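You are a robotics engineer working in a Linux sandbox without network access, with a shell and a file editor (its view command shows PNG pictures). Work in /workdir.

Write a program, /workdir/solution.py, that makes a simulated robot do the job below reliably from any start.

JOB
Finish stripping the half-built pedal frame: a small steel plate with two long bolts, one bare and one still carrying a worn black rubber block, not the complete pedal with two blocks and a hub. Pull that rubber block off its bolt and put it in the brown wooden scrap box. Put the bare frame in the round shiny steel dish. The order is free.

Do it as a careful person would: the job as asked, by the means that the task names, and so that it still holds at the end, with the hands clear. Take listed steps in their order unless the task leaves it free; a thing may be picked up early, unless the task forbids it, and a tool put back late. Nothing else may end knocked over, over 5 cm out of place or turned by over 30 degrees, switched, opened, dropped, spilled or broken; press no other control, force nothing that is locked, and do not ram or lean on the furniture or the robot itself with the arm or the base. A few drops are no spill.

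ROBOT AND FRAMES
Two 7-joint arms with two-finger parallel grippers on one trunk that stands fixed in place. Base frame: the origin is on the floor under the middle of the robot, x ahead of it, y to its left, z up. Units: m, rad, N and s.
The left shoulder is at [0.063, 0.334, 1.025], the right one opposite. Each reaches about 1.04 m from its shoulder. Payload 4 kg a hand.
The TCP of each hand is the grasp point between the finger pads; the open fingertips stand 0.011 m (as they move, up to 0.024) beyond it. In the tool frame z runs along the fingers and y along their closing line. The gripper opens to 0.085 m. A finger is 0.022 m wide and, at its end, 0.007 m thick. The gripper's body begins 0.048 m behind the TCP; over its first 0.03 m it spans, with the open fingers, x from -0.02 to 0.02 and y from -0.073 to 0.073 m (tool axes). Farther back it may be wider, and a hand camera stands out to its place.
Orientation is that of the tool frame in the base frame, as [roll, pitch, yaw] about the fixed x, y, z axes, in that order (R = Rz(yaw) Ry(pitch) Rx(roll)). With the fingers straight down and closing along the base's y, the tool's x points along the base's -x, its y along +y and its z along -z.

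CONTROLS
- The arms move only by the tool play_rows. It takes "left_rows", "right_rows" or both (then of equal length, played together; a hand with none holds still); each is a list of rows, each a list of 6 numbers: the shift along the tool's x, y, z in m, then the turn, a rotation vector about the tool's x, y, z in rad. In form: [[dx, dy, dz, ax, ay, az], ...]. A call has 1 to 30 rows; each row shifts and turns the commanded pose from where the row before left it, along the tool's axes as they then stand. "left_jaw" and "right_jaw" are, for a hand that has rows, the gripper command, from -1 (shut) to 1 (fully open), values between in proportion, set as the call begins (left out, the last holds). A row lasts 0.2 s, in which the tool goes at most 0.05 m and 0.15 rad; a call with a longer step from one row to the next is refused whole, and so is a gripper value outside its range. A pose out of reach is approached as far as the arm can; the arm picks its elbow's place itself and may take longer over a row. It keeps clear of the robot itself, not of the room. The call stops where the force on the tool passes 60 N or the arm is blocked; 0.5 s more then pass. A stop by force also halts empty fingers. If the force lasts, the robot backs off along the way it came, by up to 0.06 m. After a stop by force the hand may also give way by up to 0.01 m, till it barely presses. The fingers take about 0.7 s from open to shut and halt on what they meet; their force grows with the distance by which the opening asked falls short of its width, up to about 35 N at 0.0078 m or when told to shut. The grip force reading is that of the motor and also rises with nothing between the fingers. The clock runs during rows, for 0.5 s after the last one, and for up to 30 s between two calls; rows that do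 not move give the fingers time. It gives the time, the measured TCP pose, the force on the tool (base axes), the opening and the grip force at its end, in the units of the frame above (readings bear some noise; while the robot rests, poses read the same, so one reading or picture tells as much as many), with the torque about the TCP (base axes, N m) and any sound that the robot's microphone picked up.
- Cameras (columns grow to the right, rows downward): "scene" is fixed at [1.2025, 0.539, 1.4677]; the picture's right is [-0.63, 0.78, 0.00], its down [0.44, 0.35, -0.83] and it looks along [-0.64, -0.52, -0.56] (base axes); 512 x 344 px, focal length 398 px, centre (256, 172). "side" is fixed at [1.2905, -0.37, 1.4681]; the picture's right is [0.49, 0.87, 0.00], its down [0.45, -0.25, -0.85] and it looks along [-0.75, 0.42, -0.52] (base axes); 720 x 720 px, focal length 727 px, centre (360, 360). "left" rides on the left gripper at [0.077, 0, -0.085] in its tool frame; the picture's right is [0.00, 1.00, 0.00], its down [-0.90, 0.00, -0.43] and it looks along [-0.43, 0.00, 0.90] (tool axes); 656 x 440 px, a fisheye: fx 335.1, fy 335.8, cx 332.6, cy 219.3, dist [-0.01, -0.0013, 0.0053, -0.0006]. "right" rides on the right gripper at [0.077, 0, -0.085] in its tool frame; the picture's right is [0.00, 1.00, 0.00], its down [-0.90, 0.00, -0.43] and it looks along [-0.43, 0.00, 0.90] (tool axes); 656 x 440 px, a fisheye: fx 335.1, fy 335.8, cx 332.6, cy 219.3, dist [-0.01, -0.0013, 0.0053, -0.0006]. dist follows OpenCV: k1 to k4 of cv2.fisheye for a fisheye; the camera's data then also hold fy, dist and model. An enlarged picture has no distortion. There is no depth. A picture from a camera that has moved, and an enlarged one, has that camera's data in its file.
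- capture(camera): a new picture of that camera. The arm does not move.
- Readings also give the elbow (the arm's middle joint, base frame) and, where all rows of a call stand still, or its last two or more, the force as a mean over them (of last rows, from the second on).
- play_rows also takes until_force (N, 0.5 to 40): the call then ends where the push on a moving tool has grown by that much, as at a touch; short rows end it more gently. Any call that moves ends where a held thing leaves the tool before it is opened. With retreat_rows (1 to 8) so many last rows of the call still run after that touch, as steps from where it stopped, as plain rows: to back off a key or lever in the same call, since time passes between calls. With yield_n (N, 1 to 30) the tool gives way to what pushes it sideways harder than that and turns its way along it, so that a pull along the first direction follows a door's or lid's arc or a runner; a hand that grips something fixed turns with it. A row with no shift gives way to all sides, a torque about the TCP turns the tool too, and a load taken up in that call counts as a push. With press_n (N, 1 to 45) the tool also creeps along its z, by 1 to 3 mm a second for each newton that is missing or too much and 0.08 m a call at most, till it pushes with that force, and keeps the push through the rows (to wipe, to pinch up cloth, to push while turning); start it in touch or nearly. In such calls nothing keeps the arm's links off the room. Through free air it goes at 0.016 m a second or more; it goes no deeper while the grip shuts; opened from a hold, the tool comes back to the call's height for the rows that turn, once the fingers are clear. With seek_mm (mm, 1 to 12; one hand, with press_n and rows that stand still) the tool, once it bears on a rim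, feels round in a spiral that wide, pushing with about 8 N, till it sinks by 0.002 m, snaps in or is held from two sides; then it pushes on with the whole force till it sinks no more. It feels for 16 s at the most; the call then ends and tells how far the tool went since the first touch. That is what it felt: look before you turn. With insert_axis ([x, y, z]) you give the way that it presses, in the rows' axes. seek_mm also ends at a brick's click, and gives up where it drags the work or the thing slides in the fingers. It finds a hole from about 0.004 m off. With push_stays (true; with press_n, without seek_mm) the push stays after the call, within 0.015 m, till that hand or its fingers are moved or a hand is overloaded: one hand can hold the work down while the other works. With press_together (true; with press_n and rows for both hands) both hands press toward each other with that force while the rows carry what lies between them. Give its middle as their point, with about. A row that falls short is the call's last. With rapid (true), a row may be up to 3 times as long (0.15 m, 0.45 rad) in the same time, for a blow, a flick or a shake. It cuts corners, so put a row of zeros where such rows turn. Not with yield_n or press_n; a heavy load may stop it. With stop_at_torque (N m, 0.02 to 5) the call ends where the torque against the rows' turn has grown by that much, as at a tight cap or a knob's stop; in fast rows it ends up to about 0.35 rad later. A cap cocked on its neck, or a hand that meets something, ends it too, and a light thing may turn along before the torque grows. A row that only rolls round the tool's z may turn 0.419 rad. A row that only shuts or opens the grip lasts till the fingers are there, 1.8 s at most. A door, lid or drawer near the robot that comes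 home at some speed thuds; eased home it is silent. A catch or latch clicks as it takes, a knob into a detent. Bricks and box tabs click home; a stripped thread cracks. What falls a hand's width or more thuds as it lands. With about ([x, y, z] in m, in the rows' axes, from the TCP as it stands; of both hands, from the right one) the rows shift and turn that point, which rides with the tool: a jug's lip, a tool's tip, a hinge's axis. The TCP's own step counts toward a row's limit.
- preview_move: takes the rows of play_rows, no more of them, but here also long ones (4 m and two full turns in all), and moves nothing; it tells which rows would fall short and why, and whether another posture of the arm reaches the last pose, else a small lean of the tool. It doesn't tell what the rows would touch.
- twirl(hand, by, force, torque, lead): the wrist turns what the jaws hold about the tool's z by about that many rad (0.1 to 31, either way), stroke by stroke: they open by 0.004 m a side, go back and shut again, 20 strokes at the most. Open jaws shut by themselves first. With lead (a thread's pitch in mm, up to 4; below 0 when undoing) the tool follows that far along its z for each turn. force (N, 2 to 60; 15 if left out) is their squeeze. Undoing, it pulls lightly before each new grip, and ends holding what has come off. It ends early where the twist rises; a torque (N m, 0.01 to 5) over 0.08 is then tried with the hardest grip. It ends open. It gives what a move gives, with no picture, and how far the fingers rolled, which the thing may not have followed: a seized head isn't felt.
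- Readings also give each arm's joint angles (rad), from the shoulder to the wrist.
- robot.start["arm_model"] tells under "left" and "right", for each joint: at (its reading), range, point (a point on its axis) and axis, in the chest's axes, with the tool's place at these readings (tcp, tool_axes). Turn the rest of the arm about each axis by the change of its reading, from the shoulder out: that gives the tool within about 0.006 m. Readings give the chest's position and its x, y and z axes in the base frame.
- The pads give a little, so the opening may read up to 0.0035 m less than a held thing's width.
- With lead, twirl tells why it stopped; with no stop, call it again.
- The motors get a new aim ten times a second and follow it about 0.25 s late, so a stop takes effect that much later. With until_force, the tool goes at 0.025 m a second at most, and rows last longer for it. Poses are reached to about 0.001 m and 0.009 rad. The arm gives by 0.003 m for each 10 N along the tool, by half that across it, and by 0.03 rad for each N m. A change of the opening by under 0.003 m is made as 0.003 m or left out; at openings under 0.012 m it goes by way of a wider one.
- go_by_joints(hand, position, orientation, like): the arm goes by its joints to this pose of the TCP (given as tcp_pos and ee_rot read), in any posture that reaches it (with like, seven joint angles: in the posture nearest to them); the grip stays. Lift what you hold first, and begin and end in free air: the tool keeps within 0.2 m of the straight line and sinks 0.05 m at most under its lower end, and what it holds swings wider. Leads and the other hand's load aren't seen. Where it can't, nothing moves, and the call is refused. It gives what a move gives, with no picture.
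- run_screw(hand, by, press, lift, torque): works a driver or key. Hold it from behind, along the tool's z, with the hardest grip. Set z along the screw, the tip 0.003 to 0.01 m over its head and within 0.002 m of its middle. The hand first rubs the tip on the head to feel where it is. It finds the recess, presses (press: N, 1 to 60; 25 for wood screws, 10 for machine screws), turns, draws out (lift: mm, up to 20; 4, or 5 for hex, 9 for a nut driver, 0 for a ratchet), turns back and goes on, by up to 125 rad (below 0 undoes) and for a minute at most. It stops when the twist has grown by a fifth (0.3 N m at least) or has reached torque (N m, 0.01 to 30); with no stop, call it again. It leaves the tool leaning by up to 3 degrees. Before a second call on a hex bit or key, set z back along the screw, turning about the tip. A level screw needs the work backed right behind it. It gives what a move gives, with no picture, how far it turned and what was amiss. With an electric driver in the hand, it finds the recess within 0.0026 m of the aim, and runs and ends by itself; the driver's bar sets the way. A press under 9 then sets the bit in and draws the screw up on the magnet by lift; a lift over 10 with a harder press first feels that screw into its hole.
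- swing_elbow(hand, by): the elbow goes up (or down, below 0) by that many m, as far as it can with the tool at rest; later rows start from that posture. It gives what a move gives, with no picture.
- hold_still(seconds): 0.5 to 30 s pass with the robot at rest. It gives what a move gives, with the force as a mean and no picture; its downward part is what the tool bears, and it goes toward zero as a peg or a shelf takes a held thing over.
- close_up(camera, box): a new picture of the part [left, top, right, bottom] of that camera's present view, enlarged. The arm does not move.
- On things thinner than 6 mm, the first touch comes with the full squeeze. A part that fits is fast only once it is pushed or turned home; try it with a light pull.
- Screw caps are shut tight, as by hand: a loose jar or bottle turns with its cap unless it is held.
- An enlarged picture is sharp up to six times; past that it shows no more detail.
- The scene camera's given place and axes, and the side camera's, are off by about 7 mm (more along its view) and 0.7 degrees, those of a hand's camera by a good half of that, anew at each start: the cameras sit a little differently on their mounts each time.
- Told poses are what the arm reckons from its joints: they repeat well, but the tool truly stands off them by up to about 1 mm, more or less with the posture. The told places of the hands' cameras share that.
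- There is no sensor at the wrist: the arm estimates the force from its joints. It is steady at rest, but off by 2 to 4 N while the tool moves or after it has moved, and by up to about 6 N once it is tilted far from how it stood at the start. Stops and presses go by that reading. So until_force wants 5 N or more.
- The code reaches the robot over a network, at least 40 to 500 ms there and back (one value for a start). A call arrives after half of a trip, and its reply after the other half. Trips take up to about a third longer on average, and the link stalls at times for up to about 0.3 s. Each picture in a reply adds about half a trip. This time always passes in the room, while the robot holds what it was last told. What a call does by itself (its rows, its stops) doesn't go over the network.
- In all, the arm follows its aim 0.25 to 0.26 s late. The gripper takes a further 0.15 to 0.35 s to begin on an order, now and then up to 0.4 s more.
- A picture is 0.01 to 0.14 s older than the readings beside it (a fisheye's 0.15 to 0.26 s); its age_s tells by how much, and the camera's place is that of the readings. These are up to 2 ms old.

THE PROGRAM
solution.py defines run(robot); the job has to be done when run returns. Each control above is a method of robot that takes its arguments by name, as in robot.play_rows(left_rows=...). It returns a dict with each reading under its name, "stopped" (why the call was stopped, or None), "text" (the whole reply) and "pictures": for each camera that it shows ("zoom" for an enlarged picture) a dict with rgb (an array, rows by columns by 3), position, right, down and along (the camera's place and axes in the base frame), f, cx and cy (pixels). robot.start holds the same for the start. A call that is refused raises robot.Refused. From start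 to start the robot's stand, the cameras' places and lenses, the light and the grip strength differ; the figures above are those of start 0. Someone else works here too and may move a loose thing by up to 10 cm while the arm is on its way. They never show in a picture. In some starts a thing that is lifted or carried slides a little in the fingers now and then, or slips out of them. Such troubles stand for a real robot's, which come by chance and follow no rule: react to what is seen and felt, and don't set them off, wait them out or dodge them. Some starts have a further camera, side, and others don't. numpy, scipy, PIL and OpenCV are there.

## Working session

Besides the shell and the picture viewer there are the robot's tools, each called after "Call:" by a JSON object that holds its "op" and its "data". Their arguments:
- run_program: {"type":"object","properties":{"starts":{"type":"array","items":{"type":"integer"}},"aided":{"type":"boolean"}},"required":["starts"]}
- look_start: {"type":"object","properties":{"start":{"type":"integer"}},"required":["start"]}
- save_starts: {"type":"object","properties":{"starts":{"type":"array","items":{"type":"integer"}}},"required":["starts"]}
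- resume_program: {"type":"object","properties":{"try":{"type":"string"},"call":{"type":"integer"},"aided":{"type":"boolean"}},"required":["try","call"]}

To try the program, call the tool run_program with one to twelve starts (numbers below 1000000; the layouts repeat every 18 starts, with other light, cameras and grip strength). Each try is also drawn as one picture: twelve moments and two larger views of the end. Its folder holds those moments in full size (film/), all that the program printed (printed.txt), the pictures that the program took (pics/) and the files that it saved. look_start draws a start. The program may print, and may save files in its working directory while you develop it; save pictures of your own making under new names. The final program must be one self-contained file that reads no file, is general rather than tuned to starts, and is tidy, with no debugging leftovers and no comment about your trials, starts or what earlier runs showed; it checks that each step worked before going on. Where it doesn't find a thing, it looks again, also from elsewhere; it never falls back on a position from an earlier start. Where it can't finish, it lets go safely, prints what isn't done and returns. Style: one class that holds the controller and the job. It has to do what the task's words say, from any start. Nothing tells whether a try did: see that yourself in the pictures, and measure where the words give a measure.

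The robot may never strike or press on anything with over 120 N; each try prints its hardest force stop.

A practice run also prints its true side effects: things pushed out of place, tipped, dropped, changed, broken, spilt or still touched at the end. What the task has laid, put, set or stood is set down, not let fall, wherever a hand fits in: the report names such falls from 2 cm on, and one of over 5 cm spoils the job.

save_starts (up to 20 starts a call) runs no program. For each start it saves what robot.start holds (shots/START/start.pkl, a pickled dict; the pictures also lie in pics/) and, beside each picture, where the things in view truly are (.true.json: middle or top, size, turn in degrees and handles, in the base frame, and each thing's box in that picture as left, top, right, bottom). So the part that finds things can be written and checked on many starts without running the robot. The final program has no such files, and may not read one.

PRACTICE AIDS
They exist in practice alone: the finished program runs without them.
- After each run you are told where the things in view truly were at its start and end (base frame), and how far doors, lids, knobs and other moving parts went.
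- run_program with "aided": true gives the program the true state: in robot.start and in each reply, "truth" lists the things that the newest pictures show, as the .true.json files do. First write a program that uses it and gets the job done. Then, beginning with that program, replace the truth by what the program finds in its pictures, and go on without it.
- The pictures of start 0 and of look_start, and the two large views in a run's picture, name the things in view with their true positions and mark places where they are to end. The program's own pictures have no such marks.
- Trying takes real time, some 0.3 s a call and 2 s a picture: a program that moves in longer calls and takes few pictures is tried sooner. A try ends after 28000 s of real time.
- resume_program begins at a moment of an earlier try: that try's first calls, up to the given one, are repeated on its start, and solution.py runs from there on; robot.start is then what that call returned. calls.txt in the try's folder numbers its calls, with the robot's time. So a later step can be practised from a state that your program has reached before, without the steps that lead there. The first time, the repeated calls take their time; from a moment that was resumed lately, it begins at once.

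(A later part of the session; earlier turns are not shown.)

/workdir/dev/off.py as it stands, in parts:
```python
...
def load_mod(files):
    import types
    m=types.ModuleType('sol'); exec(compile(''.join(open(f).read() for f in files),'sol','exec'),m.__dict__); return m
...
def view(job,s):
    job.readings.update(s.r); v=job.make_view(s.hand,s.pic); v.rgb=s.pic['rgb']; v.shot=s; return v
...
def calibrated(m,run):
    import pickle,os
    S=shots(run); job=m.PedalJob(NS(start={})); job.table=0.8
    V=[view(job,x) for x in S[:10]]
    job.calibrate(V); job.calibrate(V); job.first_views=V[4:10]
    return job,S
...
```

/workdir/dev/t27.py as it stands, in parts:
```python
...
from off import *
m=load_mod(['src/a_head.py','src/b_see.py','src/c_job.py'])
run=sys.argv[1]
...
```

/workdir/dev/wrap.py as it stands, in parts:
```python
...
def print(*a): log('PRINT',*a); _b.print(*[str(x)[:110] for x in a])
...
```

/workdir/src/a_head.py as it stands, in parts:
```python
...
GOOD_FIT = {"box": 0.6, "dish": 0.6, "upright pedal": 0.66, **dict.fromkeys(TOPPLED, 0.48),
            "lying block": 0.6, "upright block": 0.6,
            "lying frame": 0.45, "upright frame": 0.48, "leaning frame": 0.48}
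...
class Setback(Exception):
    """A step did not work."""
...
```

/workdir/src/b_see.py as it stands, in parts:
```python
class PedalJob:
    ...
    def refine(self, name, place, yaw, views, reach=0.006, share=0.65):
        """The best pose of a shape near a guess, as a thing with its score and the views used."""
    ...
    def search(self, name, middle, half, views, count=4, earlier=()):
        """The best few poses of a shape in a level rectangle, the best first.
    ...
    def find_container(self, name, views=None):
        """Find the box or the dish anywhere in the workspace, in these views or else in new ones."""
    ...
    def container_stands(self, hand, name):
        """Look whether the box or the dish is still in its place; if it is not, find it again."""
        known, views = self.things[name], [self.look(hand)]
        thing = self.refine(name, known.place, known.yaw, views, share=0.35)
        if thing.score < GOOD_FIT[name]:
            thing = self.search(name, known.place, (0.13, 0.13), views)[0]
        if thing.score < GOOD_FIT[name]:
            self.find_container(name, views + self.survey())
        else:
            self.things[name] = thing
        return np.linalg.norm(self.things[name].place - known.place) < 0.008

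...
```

View /workdir/runs/036_start11/film.png

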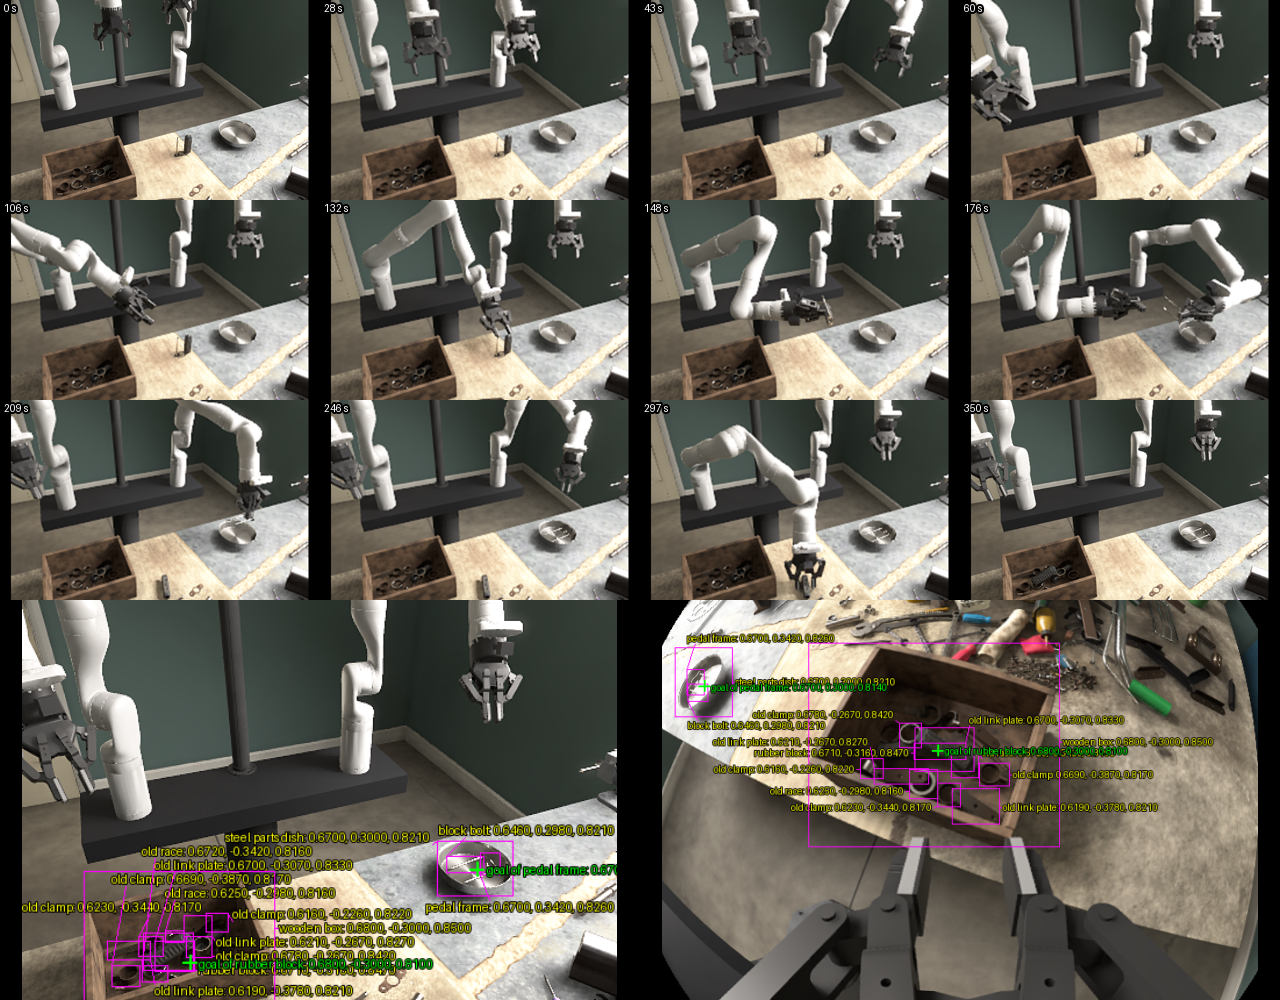

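```bash
cd /workdir && python - <<'EOF'
import json
for l in open('/workdir/runs/036_start11/truth.jsonl'):
    d=json.loads(l)
    p=[(t['centre'],t['yaw']) for t in d['truth'] or [] if t['name']=='centre punch']
    b=[t['centre'] for t in d['truth'] or [] if t['name']=='rubber block' and t['centre'][0]<0.98]
    if p: print(round(d['t']),d['cams'],'punch',p,'block',b)
EOF
echo; grep -v "spread\|find_cont" runs/036_start8/log.txt | cut -c1-215 | sed -n 8,20p; awk '$1>=68 && $1<=90' runs/036_start8/moves.txt | cut -c1-150
```

```text
100 ['right'] punch [([0.83, -0.081, 0.804], -108.0)] block [[0.665, 0.073, 0.845]]
113 ['right'] punch [([0.83, -0.081, 0.804], -108.0)] block [[0.665, 0.073, 0.845]]
129 ['right'] punch [([0.83, -0.081, 0.804], -108.0)] block [[0.665, 0.073, 0.845]]
159 ['left'] punch [([0.83, -0.081, 0.804], -108.0)] block [[0.653, 0.06, 0.99]]
286 ['right'] punch [([0.852, -0.079, 0.804], -73.0)] block [[0.787, -0.073, 0.812]]

58 147s look_at_hold -> None [0.7378 0.0661 1.0122] pedal[0.737, 0.065, 1.013] -91/90 rubbe[0.695, 0.06, 0.99] -91/90
61 154s grip left -> None w=0.0019 F=34.8
67 165s pull_apart -> None 
71 170s container_stands right box -> True <box [ 0.7309 -0.3004  0.7993] 90 s=1.14>pedal[0.786, 0.141, 1.012] -82/90 rubbe[0.718, -0.356, 0.949] 0/35
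INJECT late move
87 201s touch_down right -> None [ 0.7259 -0.368   0.8799] F=[-0.1, 1.4, -0.1] az=90 z=[ 0.004  -0.1751 -0.9845]
93 208s container_stands right box -> True <box [ 0.7319 -0.3568  0.7993] 91 s=0.74>pedal[0.786, 0.14, 1.012] -83/90 rubbe[0.726, -0.377, 0.838] 3/86
98 216s container_stands left dish -> True <dish [0.7186 0.3    0.7993] 0 s=0.85>pedal[0.729, 0.336, 0.905] 0/90 rubbe[0.726, -0.377, 0.838] 3/86
107 235s touch_down left -> None [0.723  0.336  0.8402] F=[2.4, 0.3, 0.5] az=-0 z=[-0.005  -0.0016 -1.    ]
124 260s frame_is_in_dish -> True pedal[0.719, 0.335, 0.826] 0/96 rubbe[0.726, -0.377, 0.838] 3/86
PRINT Done: the block is in the scrap box and the frame is in the dish.
68 167 play_ r [ 0.7243 -0.0973  0.9802] q[0.24, 0.96, 0.6, 1.4, 1.33, -1.51, 0.2] e[0.398, -0.253, 1.2629] F[-1.0, -2.9, 2.4] w0.0221
69 168 play_ r [ 0.7212 -0.2271  0.9723] q[0.14, 0.94, 0.77, 1.19, 1.67, -1.58, -0.46] e[0.399, -0.2901, 1.2702] F[-2.5, -2.7, 2.2] w0.0221
70 170 play_ r [ 0.718  -0.3565  0.9643] q[-0.13, 1.13, 0.83, 0.5, 1.84, -1.91, -1.19] e[0.439, -0.3881, 1.198] F[-1.2, -0.7, -0.3] w0.0221
72 173 play_ r [ 0.722  -0.3629  0.9656] q[0.06, 1.08, 1.03, 0.53, 2.06, -1.83, -1.22] e[0.434, -0.315, 1.218] F[-2.6, -2.0, 1.3] w0.0221
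73 174 play_ r [ 0.7258 -0.3686  0.9632] q[0.27, 1.11, 1.22, 0.55, 2.28, -1.74, -1.28] e[0.4288, -0.2379, 1.2059] F[-2.1, 0.0, -1.2] w0.0221
74 178 swing r [ 0.7257 -0.3684  0.9635] q[0.14, 1.0, 0.49, 0.55, 2.9, -1.63, -1.45] e[0.4139, -0.2872, 1.2481] F[-0.9, 0.3, 0.4] w0.0221
75 181 play_ r [ 0.7259 -0.3672  0.8932] q[0.26, 1.07, 0.78, 0.75, 2.65, -1.46, -1.35] e[0.4199, -0.241, 1.2238] F[-1.1, 0.3, 1.8] w0.0221
76 185 play_ r [ 0.7266 -0.3676  0.8795] q[0.26, 1.08, 0.78, 0.78, 2.64, -1.42, -1.34] e[0.422, -0.239, 1.2201] F[-0.7, 0.6, 1.7] w0.0221
78 187 play_ r [ 0.7267 -0.3677  0.8838] q[0.26, 1.07, 0.78, 0.77, 2.64, -1.43, -1.34] e[0.4211, -0.241, 1.222] F[-0.9, 1.3, -2.2] w0.0221
79 189 play_ r [ 0.7263 -0.3677  0.8826] q[0.26, 1.08, 0.78, 0.77, 2.64, -1.43, -1.34] e[0.422, -0.2398, 1.2211] F[-0.7, 2.3, -0.2] w0.0221
81 191 play_ r [ 0.7262 -0.3677  0.8866] q[0.26, 1.07, 0.78, 0.76, 2.64, -1.44, -1.34] e[0.421, -0.2412, 1.222] F[0.4, 1.9, -1.3] w0.0221
82 194 play_ r [ 0.7258 -0.3678  0.88  ] q[0.26, 1.08, 0.78, 0.78, 2.64, -1.43, -1.33] e[0.4218, -0.2389, 1.2198] F[-2.3, 0.7, -0.5] w0.0221
84 196 play_ r [ 0.7257 -0.368   0.8844] q[0.26, 1.07, 0.79, 0.78, 2.64, -1.43, -1.33] e[0.4211, -0.2402, 1.2219] F[-0.5, 2.1, -2.5] w0.0221
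85 198 play_ r [ 0.7262 -0.3682  0.8788] q[0.26, 1.08, 0.79, 0.78, 2.63, -1.42, -1.33] e[0.4219, -0.2388, 1.219] F[0.3, 2.5, -0.4] w0.0221
87 201 play_ r [ 0.7259 -0.368   0.8799] q[0.27, 1.08, 0.79, 0.78, 2.63, -1.42, -1.33] e[0.4221, -0.2389, 1.2199] F[-0.1, 1.4, -0.1] w0.0221
88 202 play_ r [ 0.7257 -0.3684  0.8804] q[0.27, 1.08, 0.79, 0.78, 2.63, -1.42, -1.33] e[0.421, -0.239, 1.221] F[-0.3, 0.4, 0.7] w0.034
89 204 play_ r [ 0.7252 -0.3573  0.9495] q[0.25, 1.04, 0.81, 0.62, 2.64, -1.61, -1.37] e[0.415, -0.248, 1.235] F[0.3, 0.7, -0.8] w0.034
90 205 play_ r [ 0.726  -0.3566  0.9635] q[0.23, 1.03, 0.82, 0.56, 2.63, -1.65, -1.38] e[0.4161, -0.2532, 1.2361] F[0.1, 0.1, 0.1] w0.034
```

```bash
cd /workdir && python - <<'EOF'
p='src/b_see.py'; s=open(p).read()
old='''        thing = self.refine(name, known.place, known.yaw, views, share=0.35)
        if thing.score < GOOD_FIT[name]:
            thing = self.search(name, known.place, (0.13, 0.13), views)[0]
        if thing.score < GOOD_FIT[name]:
'''
new='''        thing = max((self.refine(name, guess.place, guess.yaw, views, share=0.35)
                     for guess in (known, *self.search(name, known.place, (0.13, 0.13), views))),
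                    key=lambda fit: fit.score)
        if thing.score < GOOD_FIT[name]:
'''
assert old in s
open(p,'w').write(s.replace(old,new))
EOF
cat > dev/t28.py <<'EOF'
import sys; sys.path.insert(0,'dev')
from off import *
import copy
m=load_mod(['src/a_head.py','src/b_see.py','src/c_job.py'])
for run in sys.argv[1:]:
    job,S=calibrated(m,run)
    job.find_container('box',job.first_views); job.find_container('dish',job.first_views)
    true=copy.copy(job.things)
    def nosurvey(): raise m.Setback('survey')
    job.survey=nosurvey
    for name,hand,i in (('box','right',14),('box','right',15),('dish','left',16)):
        if S[i].hand!=hand: print('skip',run,i); continue
        v=view(job,S[i]); job.look=lambda h:v
        out=[]; t0=time.time()
        for d in ((0,0),(0,-0.05),(0,0.05),(0.05,0),(-0.05,0),(0,-0.025),(0,0.095),(0,-0.095),(0.07,0.07)):
            job.things[name]=NS(**{**vars(true[name]),'place':true[name].place+[*d,0]})
            try:
                ok=job.container_stands(hand,name); t=job.things[name]
                out.append(f"{'T' if ok else 'F'}{1000*np.linalg.norm(t.place-true[name].place):.0f}/{t.score:.2f}")
            except m.Setback: out.append('survey')
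        print(run[5:],name,i,' '.join(out),f"{(time.time()-t0)/9:.1f}s",flush=True)
EOF
(python dev/t28.py runs/031_start13 runs/031_start31 runs/031_start76 runs/031_start85 runs/036_start7 > /tmp/o1.txt 2>&1 & python dev/t28.py runs/030_start67 runs/036_start5 runs/024_start0 runs/024_start2 runs/024_start3 > /tmp/o2.txt 2>&1; wait); cat /tmp/o1.txt /tmp/o2.txt
```

```text
031_start13 box 14 T0/1.18 F0/1.18 F0/1.18 F0/1.18 F0/1.18 F0/1.18 F0/1.18 F0/1.18 F0/1.18 0.6s
031_start13 box 15 T0/1.19 F0/1.19 F0/1.19 F0/1.19 F0/1.18 F0/1.19 F0/1.19 F0/1.19 F0/1.19 0.6s
031_start13 dish 16 T1/0.97 F1/0.97 F1/0.97 F1/0.97 F1/0.97 F1/0.97 F1/0.97 F1/0.97 F1/0.97 0.1s
031_start31 box 14 T1/1.20 F1/1.19 F1/1.19 F1/1.19 F1/1.19 F1/1.19 F1/1.20 F1/1.20 F1/1.20 0.5s
031_start31 box 15 T2/1.17 F2/1.17 F2/1.17 F2/1.17 F2/1.17 F2/1.17 F2/1.17 F2/1.17 F2/1.17 0.6s
031_start31 dish 16 T2/0.95 F2/0.95 F2/0.95 F2/0.95 F2/0.95 F2/0.94 F2/0.94 F2/0.95 F2/0.95 0.1s
031_start76 box 14 T0/1.15 F0/1.15 F1/1.15 F1/1.15 F1/1.15 F0/1.15 F0/1.15 F0/1.15 F1/1.15 0.7s
031_start76 box 15 T1/1.16 F1/1.16 F1/1.16 F1/1.16 F1/1.16 F1/1.16 F1/1.16 F1/1.16 F1/1.16 0.7s
031_start76 dish 16 T1/0.87 F1/0.88 F1/0.87 F1/0.88 F2/0.87 F1/0.87 F1/0.87 F1/0.87 F1/0.87 0.1s
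031_start85 box 14 T2/1.05 F2/1.05 F8/0.88 F2/1.05 F2/1.05 F2/1.05 F2/1.05 F2/1.05 F2/1.05 0.5s
031_start85 box 15 T1/1.14 F1/1.14 F1/1.14 F1/1.14 F1/1.14 F1/1.14 F1/1.14 F1/1.14 F1/1.14 0.6s
031_start85 dish 16 T1/0.82 F1/0.82 F1/0.82 F1/0.82 F1/0.82 F1/0.82 F1/0.82 F1/0.82 F1/0.82 0.1s
036_start7 box 14 T3/0.86 F3/0.86 F3/0.86 F3/0.86 F3/0.86 F4/0.86 F4/0.86 F4/0.86 F3/0.86 0.7s
036_start7 box 15 T3/0.88 F3/0.88 F3/0.88 F3/0.88 F3/0.88 F3/0.88 F3/0.88 F3/0.88 F3/0.88 0.6s
036_start7 dish 16 T2/0.80 F2/0.80 F2/0.80 F2/0.80 F2/0.80 F2/0.80 F3/0.78 F2/0.80 F2/0.80 0.1s
030_start67 box 14 T1/1.10 F1/1.10 F1/1.10 F1/1.10 F1/1.10 F1/1.10 F1/1.10 F1/1.10 F27/0.97 0.6s
030_start67 box 15 T1/1.07 F8/0.92 F8/0.92 F1/1.07 F1/1.07 F1/1.07 F1/1.07 F8/0.92 F8/0.92 0.6s
030_start67 dish 16 T1/0.89 F1/0.90 F1/0.89 F1/0.89 F1/0.90 F1/0.90 F1/0.90 F1/0.90 F1/0.90 0.1s
036_start5 box 14 T5/0.93 F5/0.93 F5/0.93 F5/0.93 F5/0.93 F5/0.93 F5/0.93 F5/0.93 F5/0.93 0.6s
036_start5 box 15 T2/0.99 F2/0.98 F2/0.99 F2/0.99 F2/0.99 F2/0.98 F2/0.98 F2/0.98 F2/0.99 0.6s
036_start5 dish 16 T2/0.96 F2/0.96 F2/0.96 F2/0.96 F2/0.96 F2/0.96 F2/0.96 F2/0.96 F2/0.96 0.1s
Traceback (most recent call last):
  File "/workdir/dev/t28.py", line 6, in <module>
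    job,S=calibrated(m,run)
          ~~~~~~~~~~^^^^^^^
  File "/workdir/dev/off.py", line 34, in calibrated
    S=shots(run); job=m.PedalJob(NS(start={})); job.table=0.8
  File "/workdir/dev/off.py", line 12, in shots
    L=[json.loads(l) for l in open(run+'/truth.jsonl')]
                              ~~~~^^^^^^^^^^^^^^^^^^^^
FileNotFoundError: [Errno 2] No such file or directory: 'runs/024_start0/truth.jsonl'
```

```bash
cd /workdir && cat dev/build.sh && dev/build.sh && wc solution.py && sed -n 1,420p solution.py
```

```text
#!/bin/sh
cd /workdir; cat src/a_head.py src/b_see.py src/c_job.py "$@" > solution.py; python -m py_compile solution.py
 1099  6692 57183 solution.py
"""Strip the half-built pedal frame: rubber block into the scrap box, bare frame into the dish.

The right hand lifts the frame by its block and holds it out with the bolts level. The left hand
takes the plate, and the hands draw apart till the block is off. Then each hand lays its part down
by feel. Everything is found with the two hand cameras, by fitting the outlines of the things to
the edges in the pictures.
"""
from collections import Counter
from contextlib import contextmanager, suppress
from itertools import combinations, islice, product
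from types import SimpleNamespace

import cv2
import numpy as np
from scipy.ndimage import maximum_filter
from scipy.optimize import least_squares
from scipy.spatial.transform import Rotation

rad = np.radians
UP = np.array([0.0, 0.0, 1.0])
SIDE = {"left": 1, "right": -1}
OTHER = {"left": "right", "right": "left"}

# The robot (m, rad). Places are those of the left side; the right side mirrors them.
FULL_OPENING, GRASP_OPENING, RELEASE_OPENING = 0.085, 0.042, 0.036
PAD_HALF = 0.011
SHOULDER = np.array([0.063, 0.334, 1.025])
UPPER_ARM, FOREARM, WRIST_BACK = 0.42, 0.314, 0.31
WRIST_REACH, EASY_REACH, ROLL_RANGE = 0.725, 0.66, 2.95
EASY_POSTURE = [0.3, 0.3, 0.0, 1.8, 0.0, 0.0, 0.0]
POSTURE_WEIGHTS = np.array([1, 1, 4, 0, 1, 1, 1]) * 0.001
CAMERA_PLACE, CLEAR_SIGHT = np.array([0.077, 0, -0.085]), np.array([-0.28, 0, 0.96])

# Poses of the left hand: x, y, height over the table (m), azimuth and pitch (degrees).
SURVEY_POSES = [(0.56, 0.17, 0.33, 0, 55), (0.62, 0.3, 0.3, -35, 45), (0.68, 0.3, 0.25, -80, 25)]
FIRST_POSE, PARK_POSE = (0.58, 0.25, 0.3, 0, 55), (0.52, 0.4, 0.3, -20, 50)
TURNING_HEIGHT, TRAVEL_HEIGHT, LIFT_HEIGHT, LOW_GRASP = 0.26, 0.19, 0.14, 0.02
VIEW_PITCH = rad(55)
WORKSPACE_MIDDLE, WORKSPACE_HALF = (0.73, 0.0), (0.27, 0.56)
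MEETING_AREA = (0.62, -0.03), (0.685, 0.05)

# The things (m). The frame's x axis runs towards the block's bolt, its z axis along the bolts.
BOLT_OFFSET, BOLT_RADIUS, BOLT_TOP = 0.023, 0.0025, 0.094
PLATE_HEIGHT, PLATE_WIDTH = 0.003, 0.024
BLOCK_DEPTH, BLOCK_WIDTH, BLOCK_LENGTH = 0.022, 0.025, 0.082
FRAME_MIDDLE, BLOCK_MIDDLE = np.array([0, 0, 0.041]), np.array([BOLT_OFFSET, 0, 0.045])
BOX_HALF, BOX_WALL, BOX_HEIGHT, BOX_FLOOR = np.array([0.13, 0.1]), 0.01, 0.1, 0.01
DISH_RADIUS, DISH_HEIGHT, DISH_FLOOR_RADIUS, DISH_FLOOR = 0.0745, 0.041, 0.063, 0.014

# The shapes in which each thing can turn up, and the score from which an outline counts as seen.
TOPPLED = ("pedal on its block", "pedal on its left", "pedal on its right")
LOOKS = {"pedal": ("upright pedal", *TOPPLED),
         "block": ("lying block", "upright block"),
         "frame": ("lying frame", "upright frame", "leaning frame")}
GOOD_FIT = {"box": 0.6, "dish": 0.6, "upright pedal": 0.66, **dict.fromkeys(TOPPLED, 0.48),
            "lying block": 0.6, "upright block": 0.6,
            "lying frame": 0.45, "upright frame": 0.48, "leaning frame": 0.48}
HOLD_FIT = 0.35

# How the shapes are taken: the shape, the part gripped, the hand's azimuths to the shape and its pitches,
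# the shape as which it is set down, and the change of pitch that this takes (degrees).
GRASPS = [
    ("upright pedal", "block", (-90, 90), (20, 30, 40), "upright pedal", 0),
    *((name, "block", (0,), (120, 110, 100), "upright pedal", -90) for name in TOPPLED),
    *((name, "block", (180,), (95, 105, 115, 125), name, 0) for name in TOPPLED),
    ("lying block", "block", (0, 180, 20, 200, -20, 160), (85, 70, 58, 48), "lying block", 0),
    ("upright block", "block", (0, 90, 180, 270), (20, 30, 40), "lying block", 80),
    ("lying frame", "plate faces", (0, 180), (85, 70, 58, 48), "lying frame", 0),
    ("upright frame", "plate edges", (0, 180), (42, 34), "upright frame", 0),
    ("leaning frame", "plate edges", (0, 180), (42, 34), "upright frame", 0),
]

# Openings between which the shut fingers have hold of each part.
GRIP_WIDTHS = {"block": (0.018, 0.031), "plate edges": (0.013, 0.028), "plate faces": (0.0008, 0.007)}

# Where each thing is set down: the floor's height, the height from which the hand comes down,
# the last stretch that it goes by feel (m), and its best azimuth to the right hand (degrees).
TARGETS = {"pedal": "bench", "block": "box", "frame": "dish"}
LANDINGS = {"bench": (0.0, 0.15, 0.06, 0), "box": (BOX_FLOOR, 0.165, 0.06, 90), "dish": (DISH_FLOOR, 0.12, 0.03, 0)}
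BOX_SPOTS = (0.069, 0.03)  # places for the block, as distances from the middle of the box, the best first

MAX_STEPS = 30


class Setback(Exception):
    """A step did not work."""


def turn(vector):
    """Rotation matrix of a rotation vector."""
    return Rotation.from_rotvec(vector).as_matrix()


def heading(angle):
    """Level unit vector with this azimuth."""
    return np.array([np.cos(angle), np.sin(angle), 0.0])


def wrap(angle):
    return (angle + np.pi) % (2 * np.pi) - np.pi


def aim(azimuth, pitch):
    """Tool axes that point along an azimuth, pitched down, with the camera on top."""
    z = np.cos(pitch) * heading(azimuth) - np.sin(pitch) * UP
    y = heading(azimuth - np.pi / 2)
    return np.column_stack([np.cross(y, z), y, z])


def azimuth_of(axes):
    return np.arctan2(axes[0, 1], -axes[1, 1])


def lattice(*ranges, count=2):
    """Evenly spaced points that fill a cuboid."""
    return np.array(list(product(*(np.linspace(*r, count) for r in ranges))))


def circle(radius, z, x=0.0, count=48):
    return np.array([radius * heading(a) + [x, 0, z] for a in np.arange(count) * 2 * np.pi / count])


def fingertip(opening):
    """How far the fingertips stand beyond the TCP."""
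    return 0.024 - 0.013 * (max(opening, 0) / FULL_OPENING) ** 1.5


def arm_span(hand, position, axes):
    """The way from the shoulder to the wrist for a pose of the tool."""
    return position - WRIST_BACK * axes[:, 2] - SHOULDER * [1, SIDE[hand], 1]


def between(start, end, share):
    """The pose that lies a share of the way from one pose (position, axes) to another."""
    swing = Rotation.from_matrix(start[1].T @ end[1]).as_rotvec()
    return start[0] + share * (end[0] - start[0]), start[1] @ turn(share * swing)


def steps_between(start, end, shift, angle):
    """How many steps lead from one pose to another, none of which shifts or turns by more than given."""
    swing = Rotation.from_matrix(start[1].T @ end[1]).magnitude()
    return int(max(np.linalg.norm(end[0] - start[0]) / shift, swing / angle)) + 1


def hand_parts(opening):
    """The hand as convex clouds of points in the tool frame: six finger parts, palm, the rest."""
    tip, gap = fingertip(opening), opening / 2
    finger = [lattice((-PAD_HALF, PAD_HALF), (gap, gap + 0.008), (tip - 0.038, tip), count=3)]
    joints = [lattice((-0.012, 0.012), (gap, gap + 0.013), (tip - 0.02, tip - 0.018)),
              lattice((-0.016, 0.016), (gap, gap + 0.031), (tip - 0.058, tip - 0.045)),
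              lattice((-0.02, 0.02), (0.01, 0.068), (-0.092, -0.073))]
    finger += [np.linspace(a, b, 4).reshape(-1, 3) for a, b in zip(joints, joints[1:])]
    body = [((-0.02, 0.02), (-0.04, 0.04), (-0.085, -0.052)),
            ((-0.038, 0.038), (-0.04, 0.04), (-0.2, -0.085)),
            ((-0.054, -0.037), (-0.016, 0.016), (-0.124, -0.087)),
            ((0.038, 0.099), (-0.015, 0.015), (-0.12, -0.086)),
            ((0.035, 0.078), (-0.045, 0.045), (-0.169, -0.142)),
            ((-0.045, 0.045), (-0.045, 0.045), (-0.35, -0.2))]
    return [p * [1, s, 1] for p in finger for s in (1, -1)] + [lattice(*b, count=5) for b in body]


def make_shape(wires=(), solids=(), rubber=(), middle=(0, 0, 0), anchor=(0, 0, 0), tilt=(0, 0, 0),
               spacing=0.004, period=2 * np.pi):
    """A thing's model as it rests, tilted about z, y and x (degrees), with its origin below its middle.

    Wires are closed edges, solids are convex, and rubber is a solid that looks dark. The anchor
    is the point by which the thing is taken; the period is the turn after which it looks the same.
    """
    attitude = Rotation.from_euler("zyx", tilt, degrees=True).as_matrix()
    parts = [p @ attitude.T for p in (*wires, *solids, *rubber)]
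    shift = np.r_[(attitude @ middle)[:2], min(np.vstack(parts)[:, 2].min(), 0)]
    parts = [p - shift for p in parts]
    cloud = [np.linspace(p, np.roll(p, 1 if i < len(wires) else 8, axis=0), 2 + 120 // len(p))
             for i, p in enumerate(parts)]
    return SimpleNamespace(wires=parts[:len(wires)], solids=parts[len(wires):],
                           dark=[0] * len(solids) + [1] * len(rubber), spacing=spacing, period=period,
                           middle=attitude @ middle - shift, anchor=attitude @ anchor - shift,
                           cloud=np.vstack([c.reshape(-1, 3) for c in cloud]))


def make_shapes():
    """Models of all that the job handles. The pedal is the frame with the block still on it."""
    edge = [(0, 12), (4.5, 11.1), (9, 8), (24, 8), (28, 6.9), (30.9, 4), (32, 0)]
    quarter = np.array([[x / 1000, y / 1000, PLATE_HEIGHT] for x, y in edge])
    half = np.vstack([quarter[:-1], quarter[:0:-1] * [1, -1, 1]])
    plate = [np.vstack([half, half * [-1, -1, 1]]), circle(0.0085, PLATE_HEIGHT, count=16)]
    bolts = [np.vstack([circle(BOLT_RADIUS, z, x, 8) for z in (0, BOLT_TOP)])
             for x in (-BOLT_OFFSET, BOLT_OFFSET)]
    section = np.array([[x * s, y * t, 0] for x, y in ((0.5, 0.33), (0.33, 0.5))
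                        for s in (1, -1) for t in (1, -1)]) * [BLOCK_DEPTH, BLOCK_WIDTH, 0]
    block = np.vstack([section * scale + s * (BLOCK_LENGTH / 2 - inset) * UP
                       for scale, inset in ((0.75, 0), (1, 0.008)) for s in (1, -1)])
    frame = {"wires": plate, "solids": bolts, "middle": FRAME_MIDDLE}
    pedal = {**frame, "rubber": [block + BLOCK_MIDDLE], "anchor": BLOCK_MIDDLE + 0.01 * UP}
    corners = np.array([[1, 1], [-1, 1], [-1, -1], [1, -1]])
    box = [np.c_[corners * (BOX_HALF - inset), [BOX_HEIGHT] * 4] for inset in (0, BOX_WALL)]
    dish = [circle(DISH_RADIUS, DISH_HEIGHT), circle(DISH_FLOOR_RADIUS, DISH_FLOOR)]
    return {
        "box": make_shape(box, spacing=0.02, period=np.pi),
        "dish": make_shape(dish, spacing=0.008, period=0),
        "upright pedal": make_shape(**pedal),
        **{name: make_shape(**pedal, tilt=(roll, 90, 0)) for name, roll in zip(TOPPLED, (0, 90, -90))},
        "lying block": make_shape(rubber=[block], tilt=(0, 90, 0), period=np.pi),
        "upright block": make_shape(rubber=[block], anchor=0.01 * UP, period=np.pi / 2),
        "lying frame": make_shape(**frame, anchor=PLATE_HEIGHT * UP, tilt=(0, 0, 96)),
        "upright frame": make_shape(**frame, anchor=0.014 * UP, period=np.pi),
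        "leaning frame": make_shape(**frame, anchor=0.014 * UP, tilt=(0, 0, 15)),
    }


def project(view, points):
    """Pixel positions of points in a fisheye picture."""
    local = (np.asarray(points, np.float32) - np.float32(view.origin)) @ np.float32(view.axes)
    radius = np.hypot(local[..., 0], local[..., 1]) + 1e-9
    angle = np.minimum(np.arctan2(radius, local[..., 2]), 1.6)
    square = angle * angle
    k1, k2, k3, k4 = view.distortion
    scale = angle * (1 + square * (k1 + square * (k2 + square * (k3 + square * k4)))) / radius
    return local[..., :2] * scale[..., None] * view.focus + view.centre


def sample(image, pixels):
    """Values of an image at an array (rows, columns, 2) of pixel positions; zero outside it."""
    return cv2.remap(image, np.float32(pixels), None, cv2.INTER_LINEAR)


def blur(image, sigma):
    return cv2.GaussianBlur(image, (0, 0), sigma)


def mount(view, error):
    """Place a view's camera: its told pose plus the mounting error (a shift and a turn)."""
    view.origin = view.told_origin + view.told_axes @ error[:3]
    view.axes = view.told_axes @ turn(error[3:])


def top_view(view, height, step):
    """A level plane ahead of the robot as a view shows it: texture, where it is valid, points."""
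    x, y = np.meshgrid(np.arange(0.4, 1.15, step), np.arange(-0.65, 0.65, step))
    points = np.float32(np.dstack([x, y, np.full_like(x, height)]))
    pixels = project(view, points)
    texture = sample(blur(view.log_rgb.mean(axis=2), step / 0.003), pixels)
    texture = blur(texture, 1) - blur(texture, 6)
    texture /= np.sqrt(blur(texture ** 2, 8) + 1e-4)
    near = np.linalg.norm(points - view.origin, axis=2) < 2 * (view.origin[2] - height)
    valid = cv2.erode(np.uint8(near & (sample(view.clear, pixels) > 0.99)), np.ones((9, 9), np.uint8))
    return SimpleNamespace(view=view, texture=texture, valid=valid, points=points)


def shared_spots(first, second):
    """Spots that two top views both show: for each view, the rays to them in its camera's axes."""
    a, b = (np.uint8(np.clip(128 + 45 * top.texture, 0, 255)) for top in (first, second))
    here = cv2.goodFeaturesToTrack(a, 250, 0.01, 14, mask=first.valid & second.valid, blockSize=15)
    if here is None:
        return None
    there = cv2.calcOpticalFlowPyrLK(a, b, here, None, winSize=(25, 25), maxLevel=2)[0]
    likeness = [cv2.matchTemplate(cv2.getRectSubPix(a, (25, 25), p), cv2.getRectSubPix(b, (25, 25), q),
                                  cv2.TM_CCOEFF_NORMED)[0, 0] for p, q in zip(here[:, 0], there[:, 0])]
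    good = (np.array(likeness) > 0.7) & (sample(second.valid, there)[:, 0] > 0)
    if not good.any():
        return None
    return [(top.view, (sample(top.points, spots[good])[:, 0] - top.view.origin) @ top.view.axes)
            for top, spots in ((first, here), (second, there))]


def edge_map(view, sigma):
    """Per pixel, scaled by the local contrast: the edge's direction (doubled) and its slope."""
    if sigma not in view.edges:
        smooth = blur(view.log_rgb, 1.0)
        gx, gy = (cv2.Sobel(smooth, -1, *order, scale=1 / 8) for order in ((1, 0), (0, 1)))
        spread = np.sqrt(max(sigma ** 2 - 1, 0.1))
        xx, xy, yy = (blur(a.mean(axis=2), spread) for a in (gx * gx, gx * gy, gy * gy))
        energy = 0.5 * (xx + yy + blur(xx + yy, 2.5 * sigma)) + 0.012 ** 2
        slopes = [blur(g.mean(axis=2), spread) / np.sqrt(energy) for g in (gx, gy)]
        view.edges[sigma] = np.dstack([(xx - yy) / energy, 2 * xy / energy, *slopes]) * view.clear[..., None]
    return view.edges[sigma]


def outline(shape, yaw, place, view, thinning=1):
    """Points along the outline that a shape shows in a view, with weights for the edge map."""
    axes = turn(yaw * UP)
    ahead = (place - view.origin) / np.linalg.norm(place - view.origin)
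    across = np.cross(view.axes[:, 1], ahead)
    plane = np.column_stack([across, np.cross(ahead, across)])

    def flatten(points):
        return (points - view.origin) @ plane / ((points - view.origin) @ ahead)[:, None]

    solids = [solid @ axes.T + place for solid in shape.solids]
    hulls = [s[cv2.convexHull(np.float32(flatten(s)), returnPoints=False)[:, 0]] for s in solids]
    loops = hulls + [wire @ axes.T + place for wire in shape.wires]
    sides = np.vstack([np.roll(loop, -1, axis=0) - loop for loop in loops])
    lengths = np.linalg.norm(sides, axis=1) + 1e-9
    ends = np.cumsum(lengths)
    marks = np.arange(shape.spacing / 2, ends[-1], shape.spacing * thinning)
    index = np.searchsorted(ends, marks)
    along = sides[index] / lengths[index, None]
    points = np.vstack(loops)[index] + sides[index] - along * (ends[index] - marks)[:, None]
    owners = np.repeat(np.arange(len(loops)), [len(loop) for loop in loops])[index]
    shown = np.ones(len(points), bool)
    for number, hull in enumerate(map(flatten, hulls)):
        side, offset = np.roll(hull, -1, axis=0) - hull, flatten(points)[:, None] - hull
        covered = (side[:, 0] * offset[..., 1] > side[:, 1] * offset[..., 0]).all(axis=1)
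        shown &= ~covered | (owners == number)
    tangent = project(view, points + 0.002 * along) - project(view, points)
    normal = np.arctan2(-tangent[:, 0], tangent[:, 1])
    signed = 0.5 * np.array(shape.dark + [0] * len(shape.wires))[owners]
    weights = np.column_stack([np.cos(2 * normal) * (1 - signed), np.sin(2 * normal) * (1 - signed),
                               np.cos(normal) * signed, np.sin(normal) * signed])
    return np.float32(points[shown]), np.float32(weights[shown])


def match(shape, yaw, place, views, shifts=((0, 0, 0),), sigma=1.0, thinning=1, share=0.65):
    """How well a shape's outline lies on the edges in the views, for each shift of its place.

    The score drops where less than the given share of the outline is in sight.
    """
    total, seen, count = 0.0, 0.0, 0
    for view in views:
        points, weights = outline(shape, yaw, place, view, thinning)
        pixels = project(view, points + np.float32(shifts)[:, None])
        total += sample(edge_map(view, sigma), pixels).reshape(len(shifts), -1) @ weights.ravel()
        seen += sample(view.clear, pixels).sum(axis=1)
        count += len(points)
    return total / np.maximum(seen, share * count)


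class PedalJob:
    """Controls the robot and does the job."""

    def __init__(self, robot):
        self.robot = robot
        self.readings = dict(robot.start)
        self.shapes = make_shapes()
        self.camera_error = {hand: np.zeros(6) for hand in SIDE}
        self.table = None
        self.bench = None
        self.first_views = []
        self.things = {}
        self.held = {}
        self.failures = Counter()
        self.to_do = {"pedal": "the rubber block is still on its bolt",
                      "block": "the rubber block is not in the scrap box",
                      "frame": "the bare frame is not in the dish"}

    # ------------------------------------------------------------------ readings

    def call(self, control, **arguments):
        reply = getattr(self.robot, control)(**arguments)
        self.readings.update(reply)
        return reply

    def position(self, hand):
        return np.array(self.readings[f"{hand}_tcp_pos"])

    def axes(self, hand):
        return Rotation.from_euler("xyz", self.readings[f"{hand}_ee_rot"]).as_matrix()

    def pose(self, hand):
        return self.position(hand), self.axes(hand)

    def opening(self, hand):
        return self.readings[f"{hand}_gripper_width"]

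    # ------------------------------------------------------------------ moving

    def act(self, control, **arguments):
        """Make a move and check the grips after it. Tells whether a touch that was asked for ended it."""
        stopped = self.call(control, **arguments)["stopped"]
        if stopped and self.held:
            self.call("hold_still", seconds=0.5)
        for hand in list(self.held):
            if not self.holds(hand):
                raise Setback(f"the {hand} hand lost the {self.note_let_go(hand).key}")
        if stopped and "until_force" not in arguments:
            raise Setback(stopped)
        return bool(stopped)

    @contextmanager
    def counting_failures(self, name):
        """Count a setback against a name, so that the next try can go another way."""
        self.failures[name] += 1
        yield
        self.failures[name] -= 1

    def move(self, hand, position, axes=None, step=0.035, **guard):
        """Go straight to a pose. Tells whether a touch ended the move before that."""
        start = self.pose(hand)
        end = position, start[1] if axes is None else axes
        count = steps_between(start, end, step, 0.12)
        poses = [between(start, end, i / count) for i in range(count + 1)]
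        rows = [[*((p1 - p0) @ a0).tolist(), *Rotation.from_matrix(a0.T @ a1).as_rotvec().tolist()]
                for (p0, a0), (p1, a1) in zip(poses, poses[1:])]
        return any(self.act("play_rows", **{f"{hand}_rows": rows[first:first + 30]}, **guard)
                   for first in range(0, count, 30))

    def reached(self, hand, position, axes):
        return steps_between(self.pose(hand), (position, axes), 0.006, 0.05) == 1

    def go(self, hand, position, axes, step=0.035, **guard):
        """Go straight to a pose through free air, and make sure of getting there."""
        if self.move(hand, position, axes, step, **guard) or not self.reached(hand, position, axes):
            raise Setback(f"the {hand} hand did not get to where it was sent")

    def shift(self, hand, by, step=0.01):
        self.move(hand, self.position(hand) + by, step=step)

    def rise(self, hand, height):
        """Go up, if need be, till the TCP is that high over the table."""
        missing = self.table + height - self.position(hand)[2]
        if missing > 0.003:
            self.shift(hand, missing * UP, step=0.02)

    def back_off(self, hand):
        """Draw the fingers back from between the things that they stand at."""
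        self.shift(hand, -0.07 * self.axes(hand)[:, 2], step=0.012)

    def raise_elbow(self, hand):
        """Swing a sunken elbow back to the top of its circle, which keeps the arm off the table."""
        span = arm_span(hand, *self.pose(hand))
```

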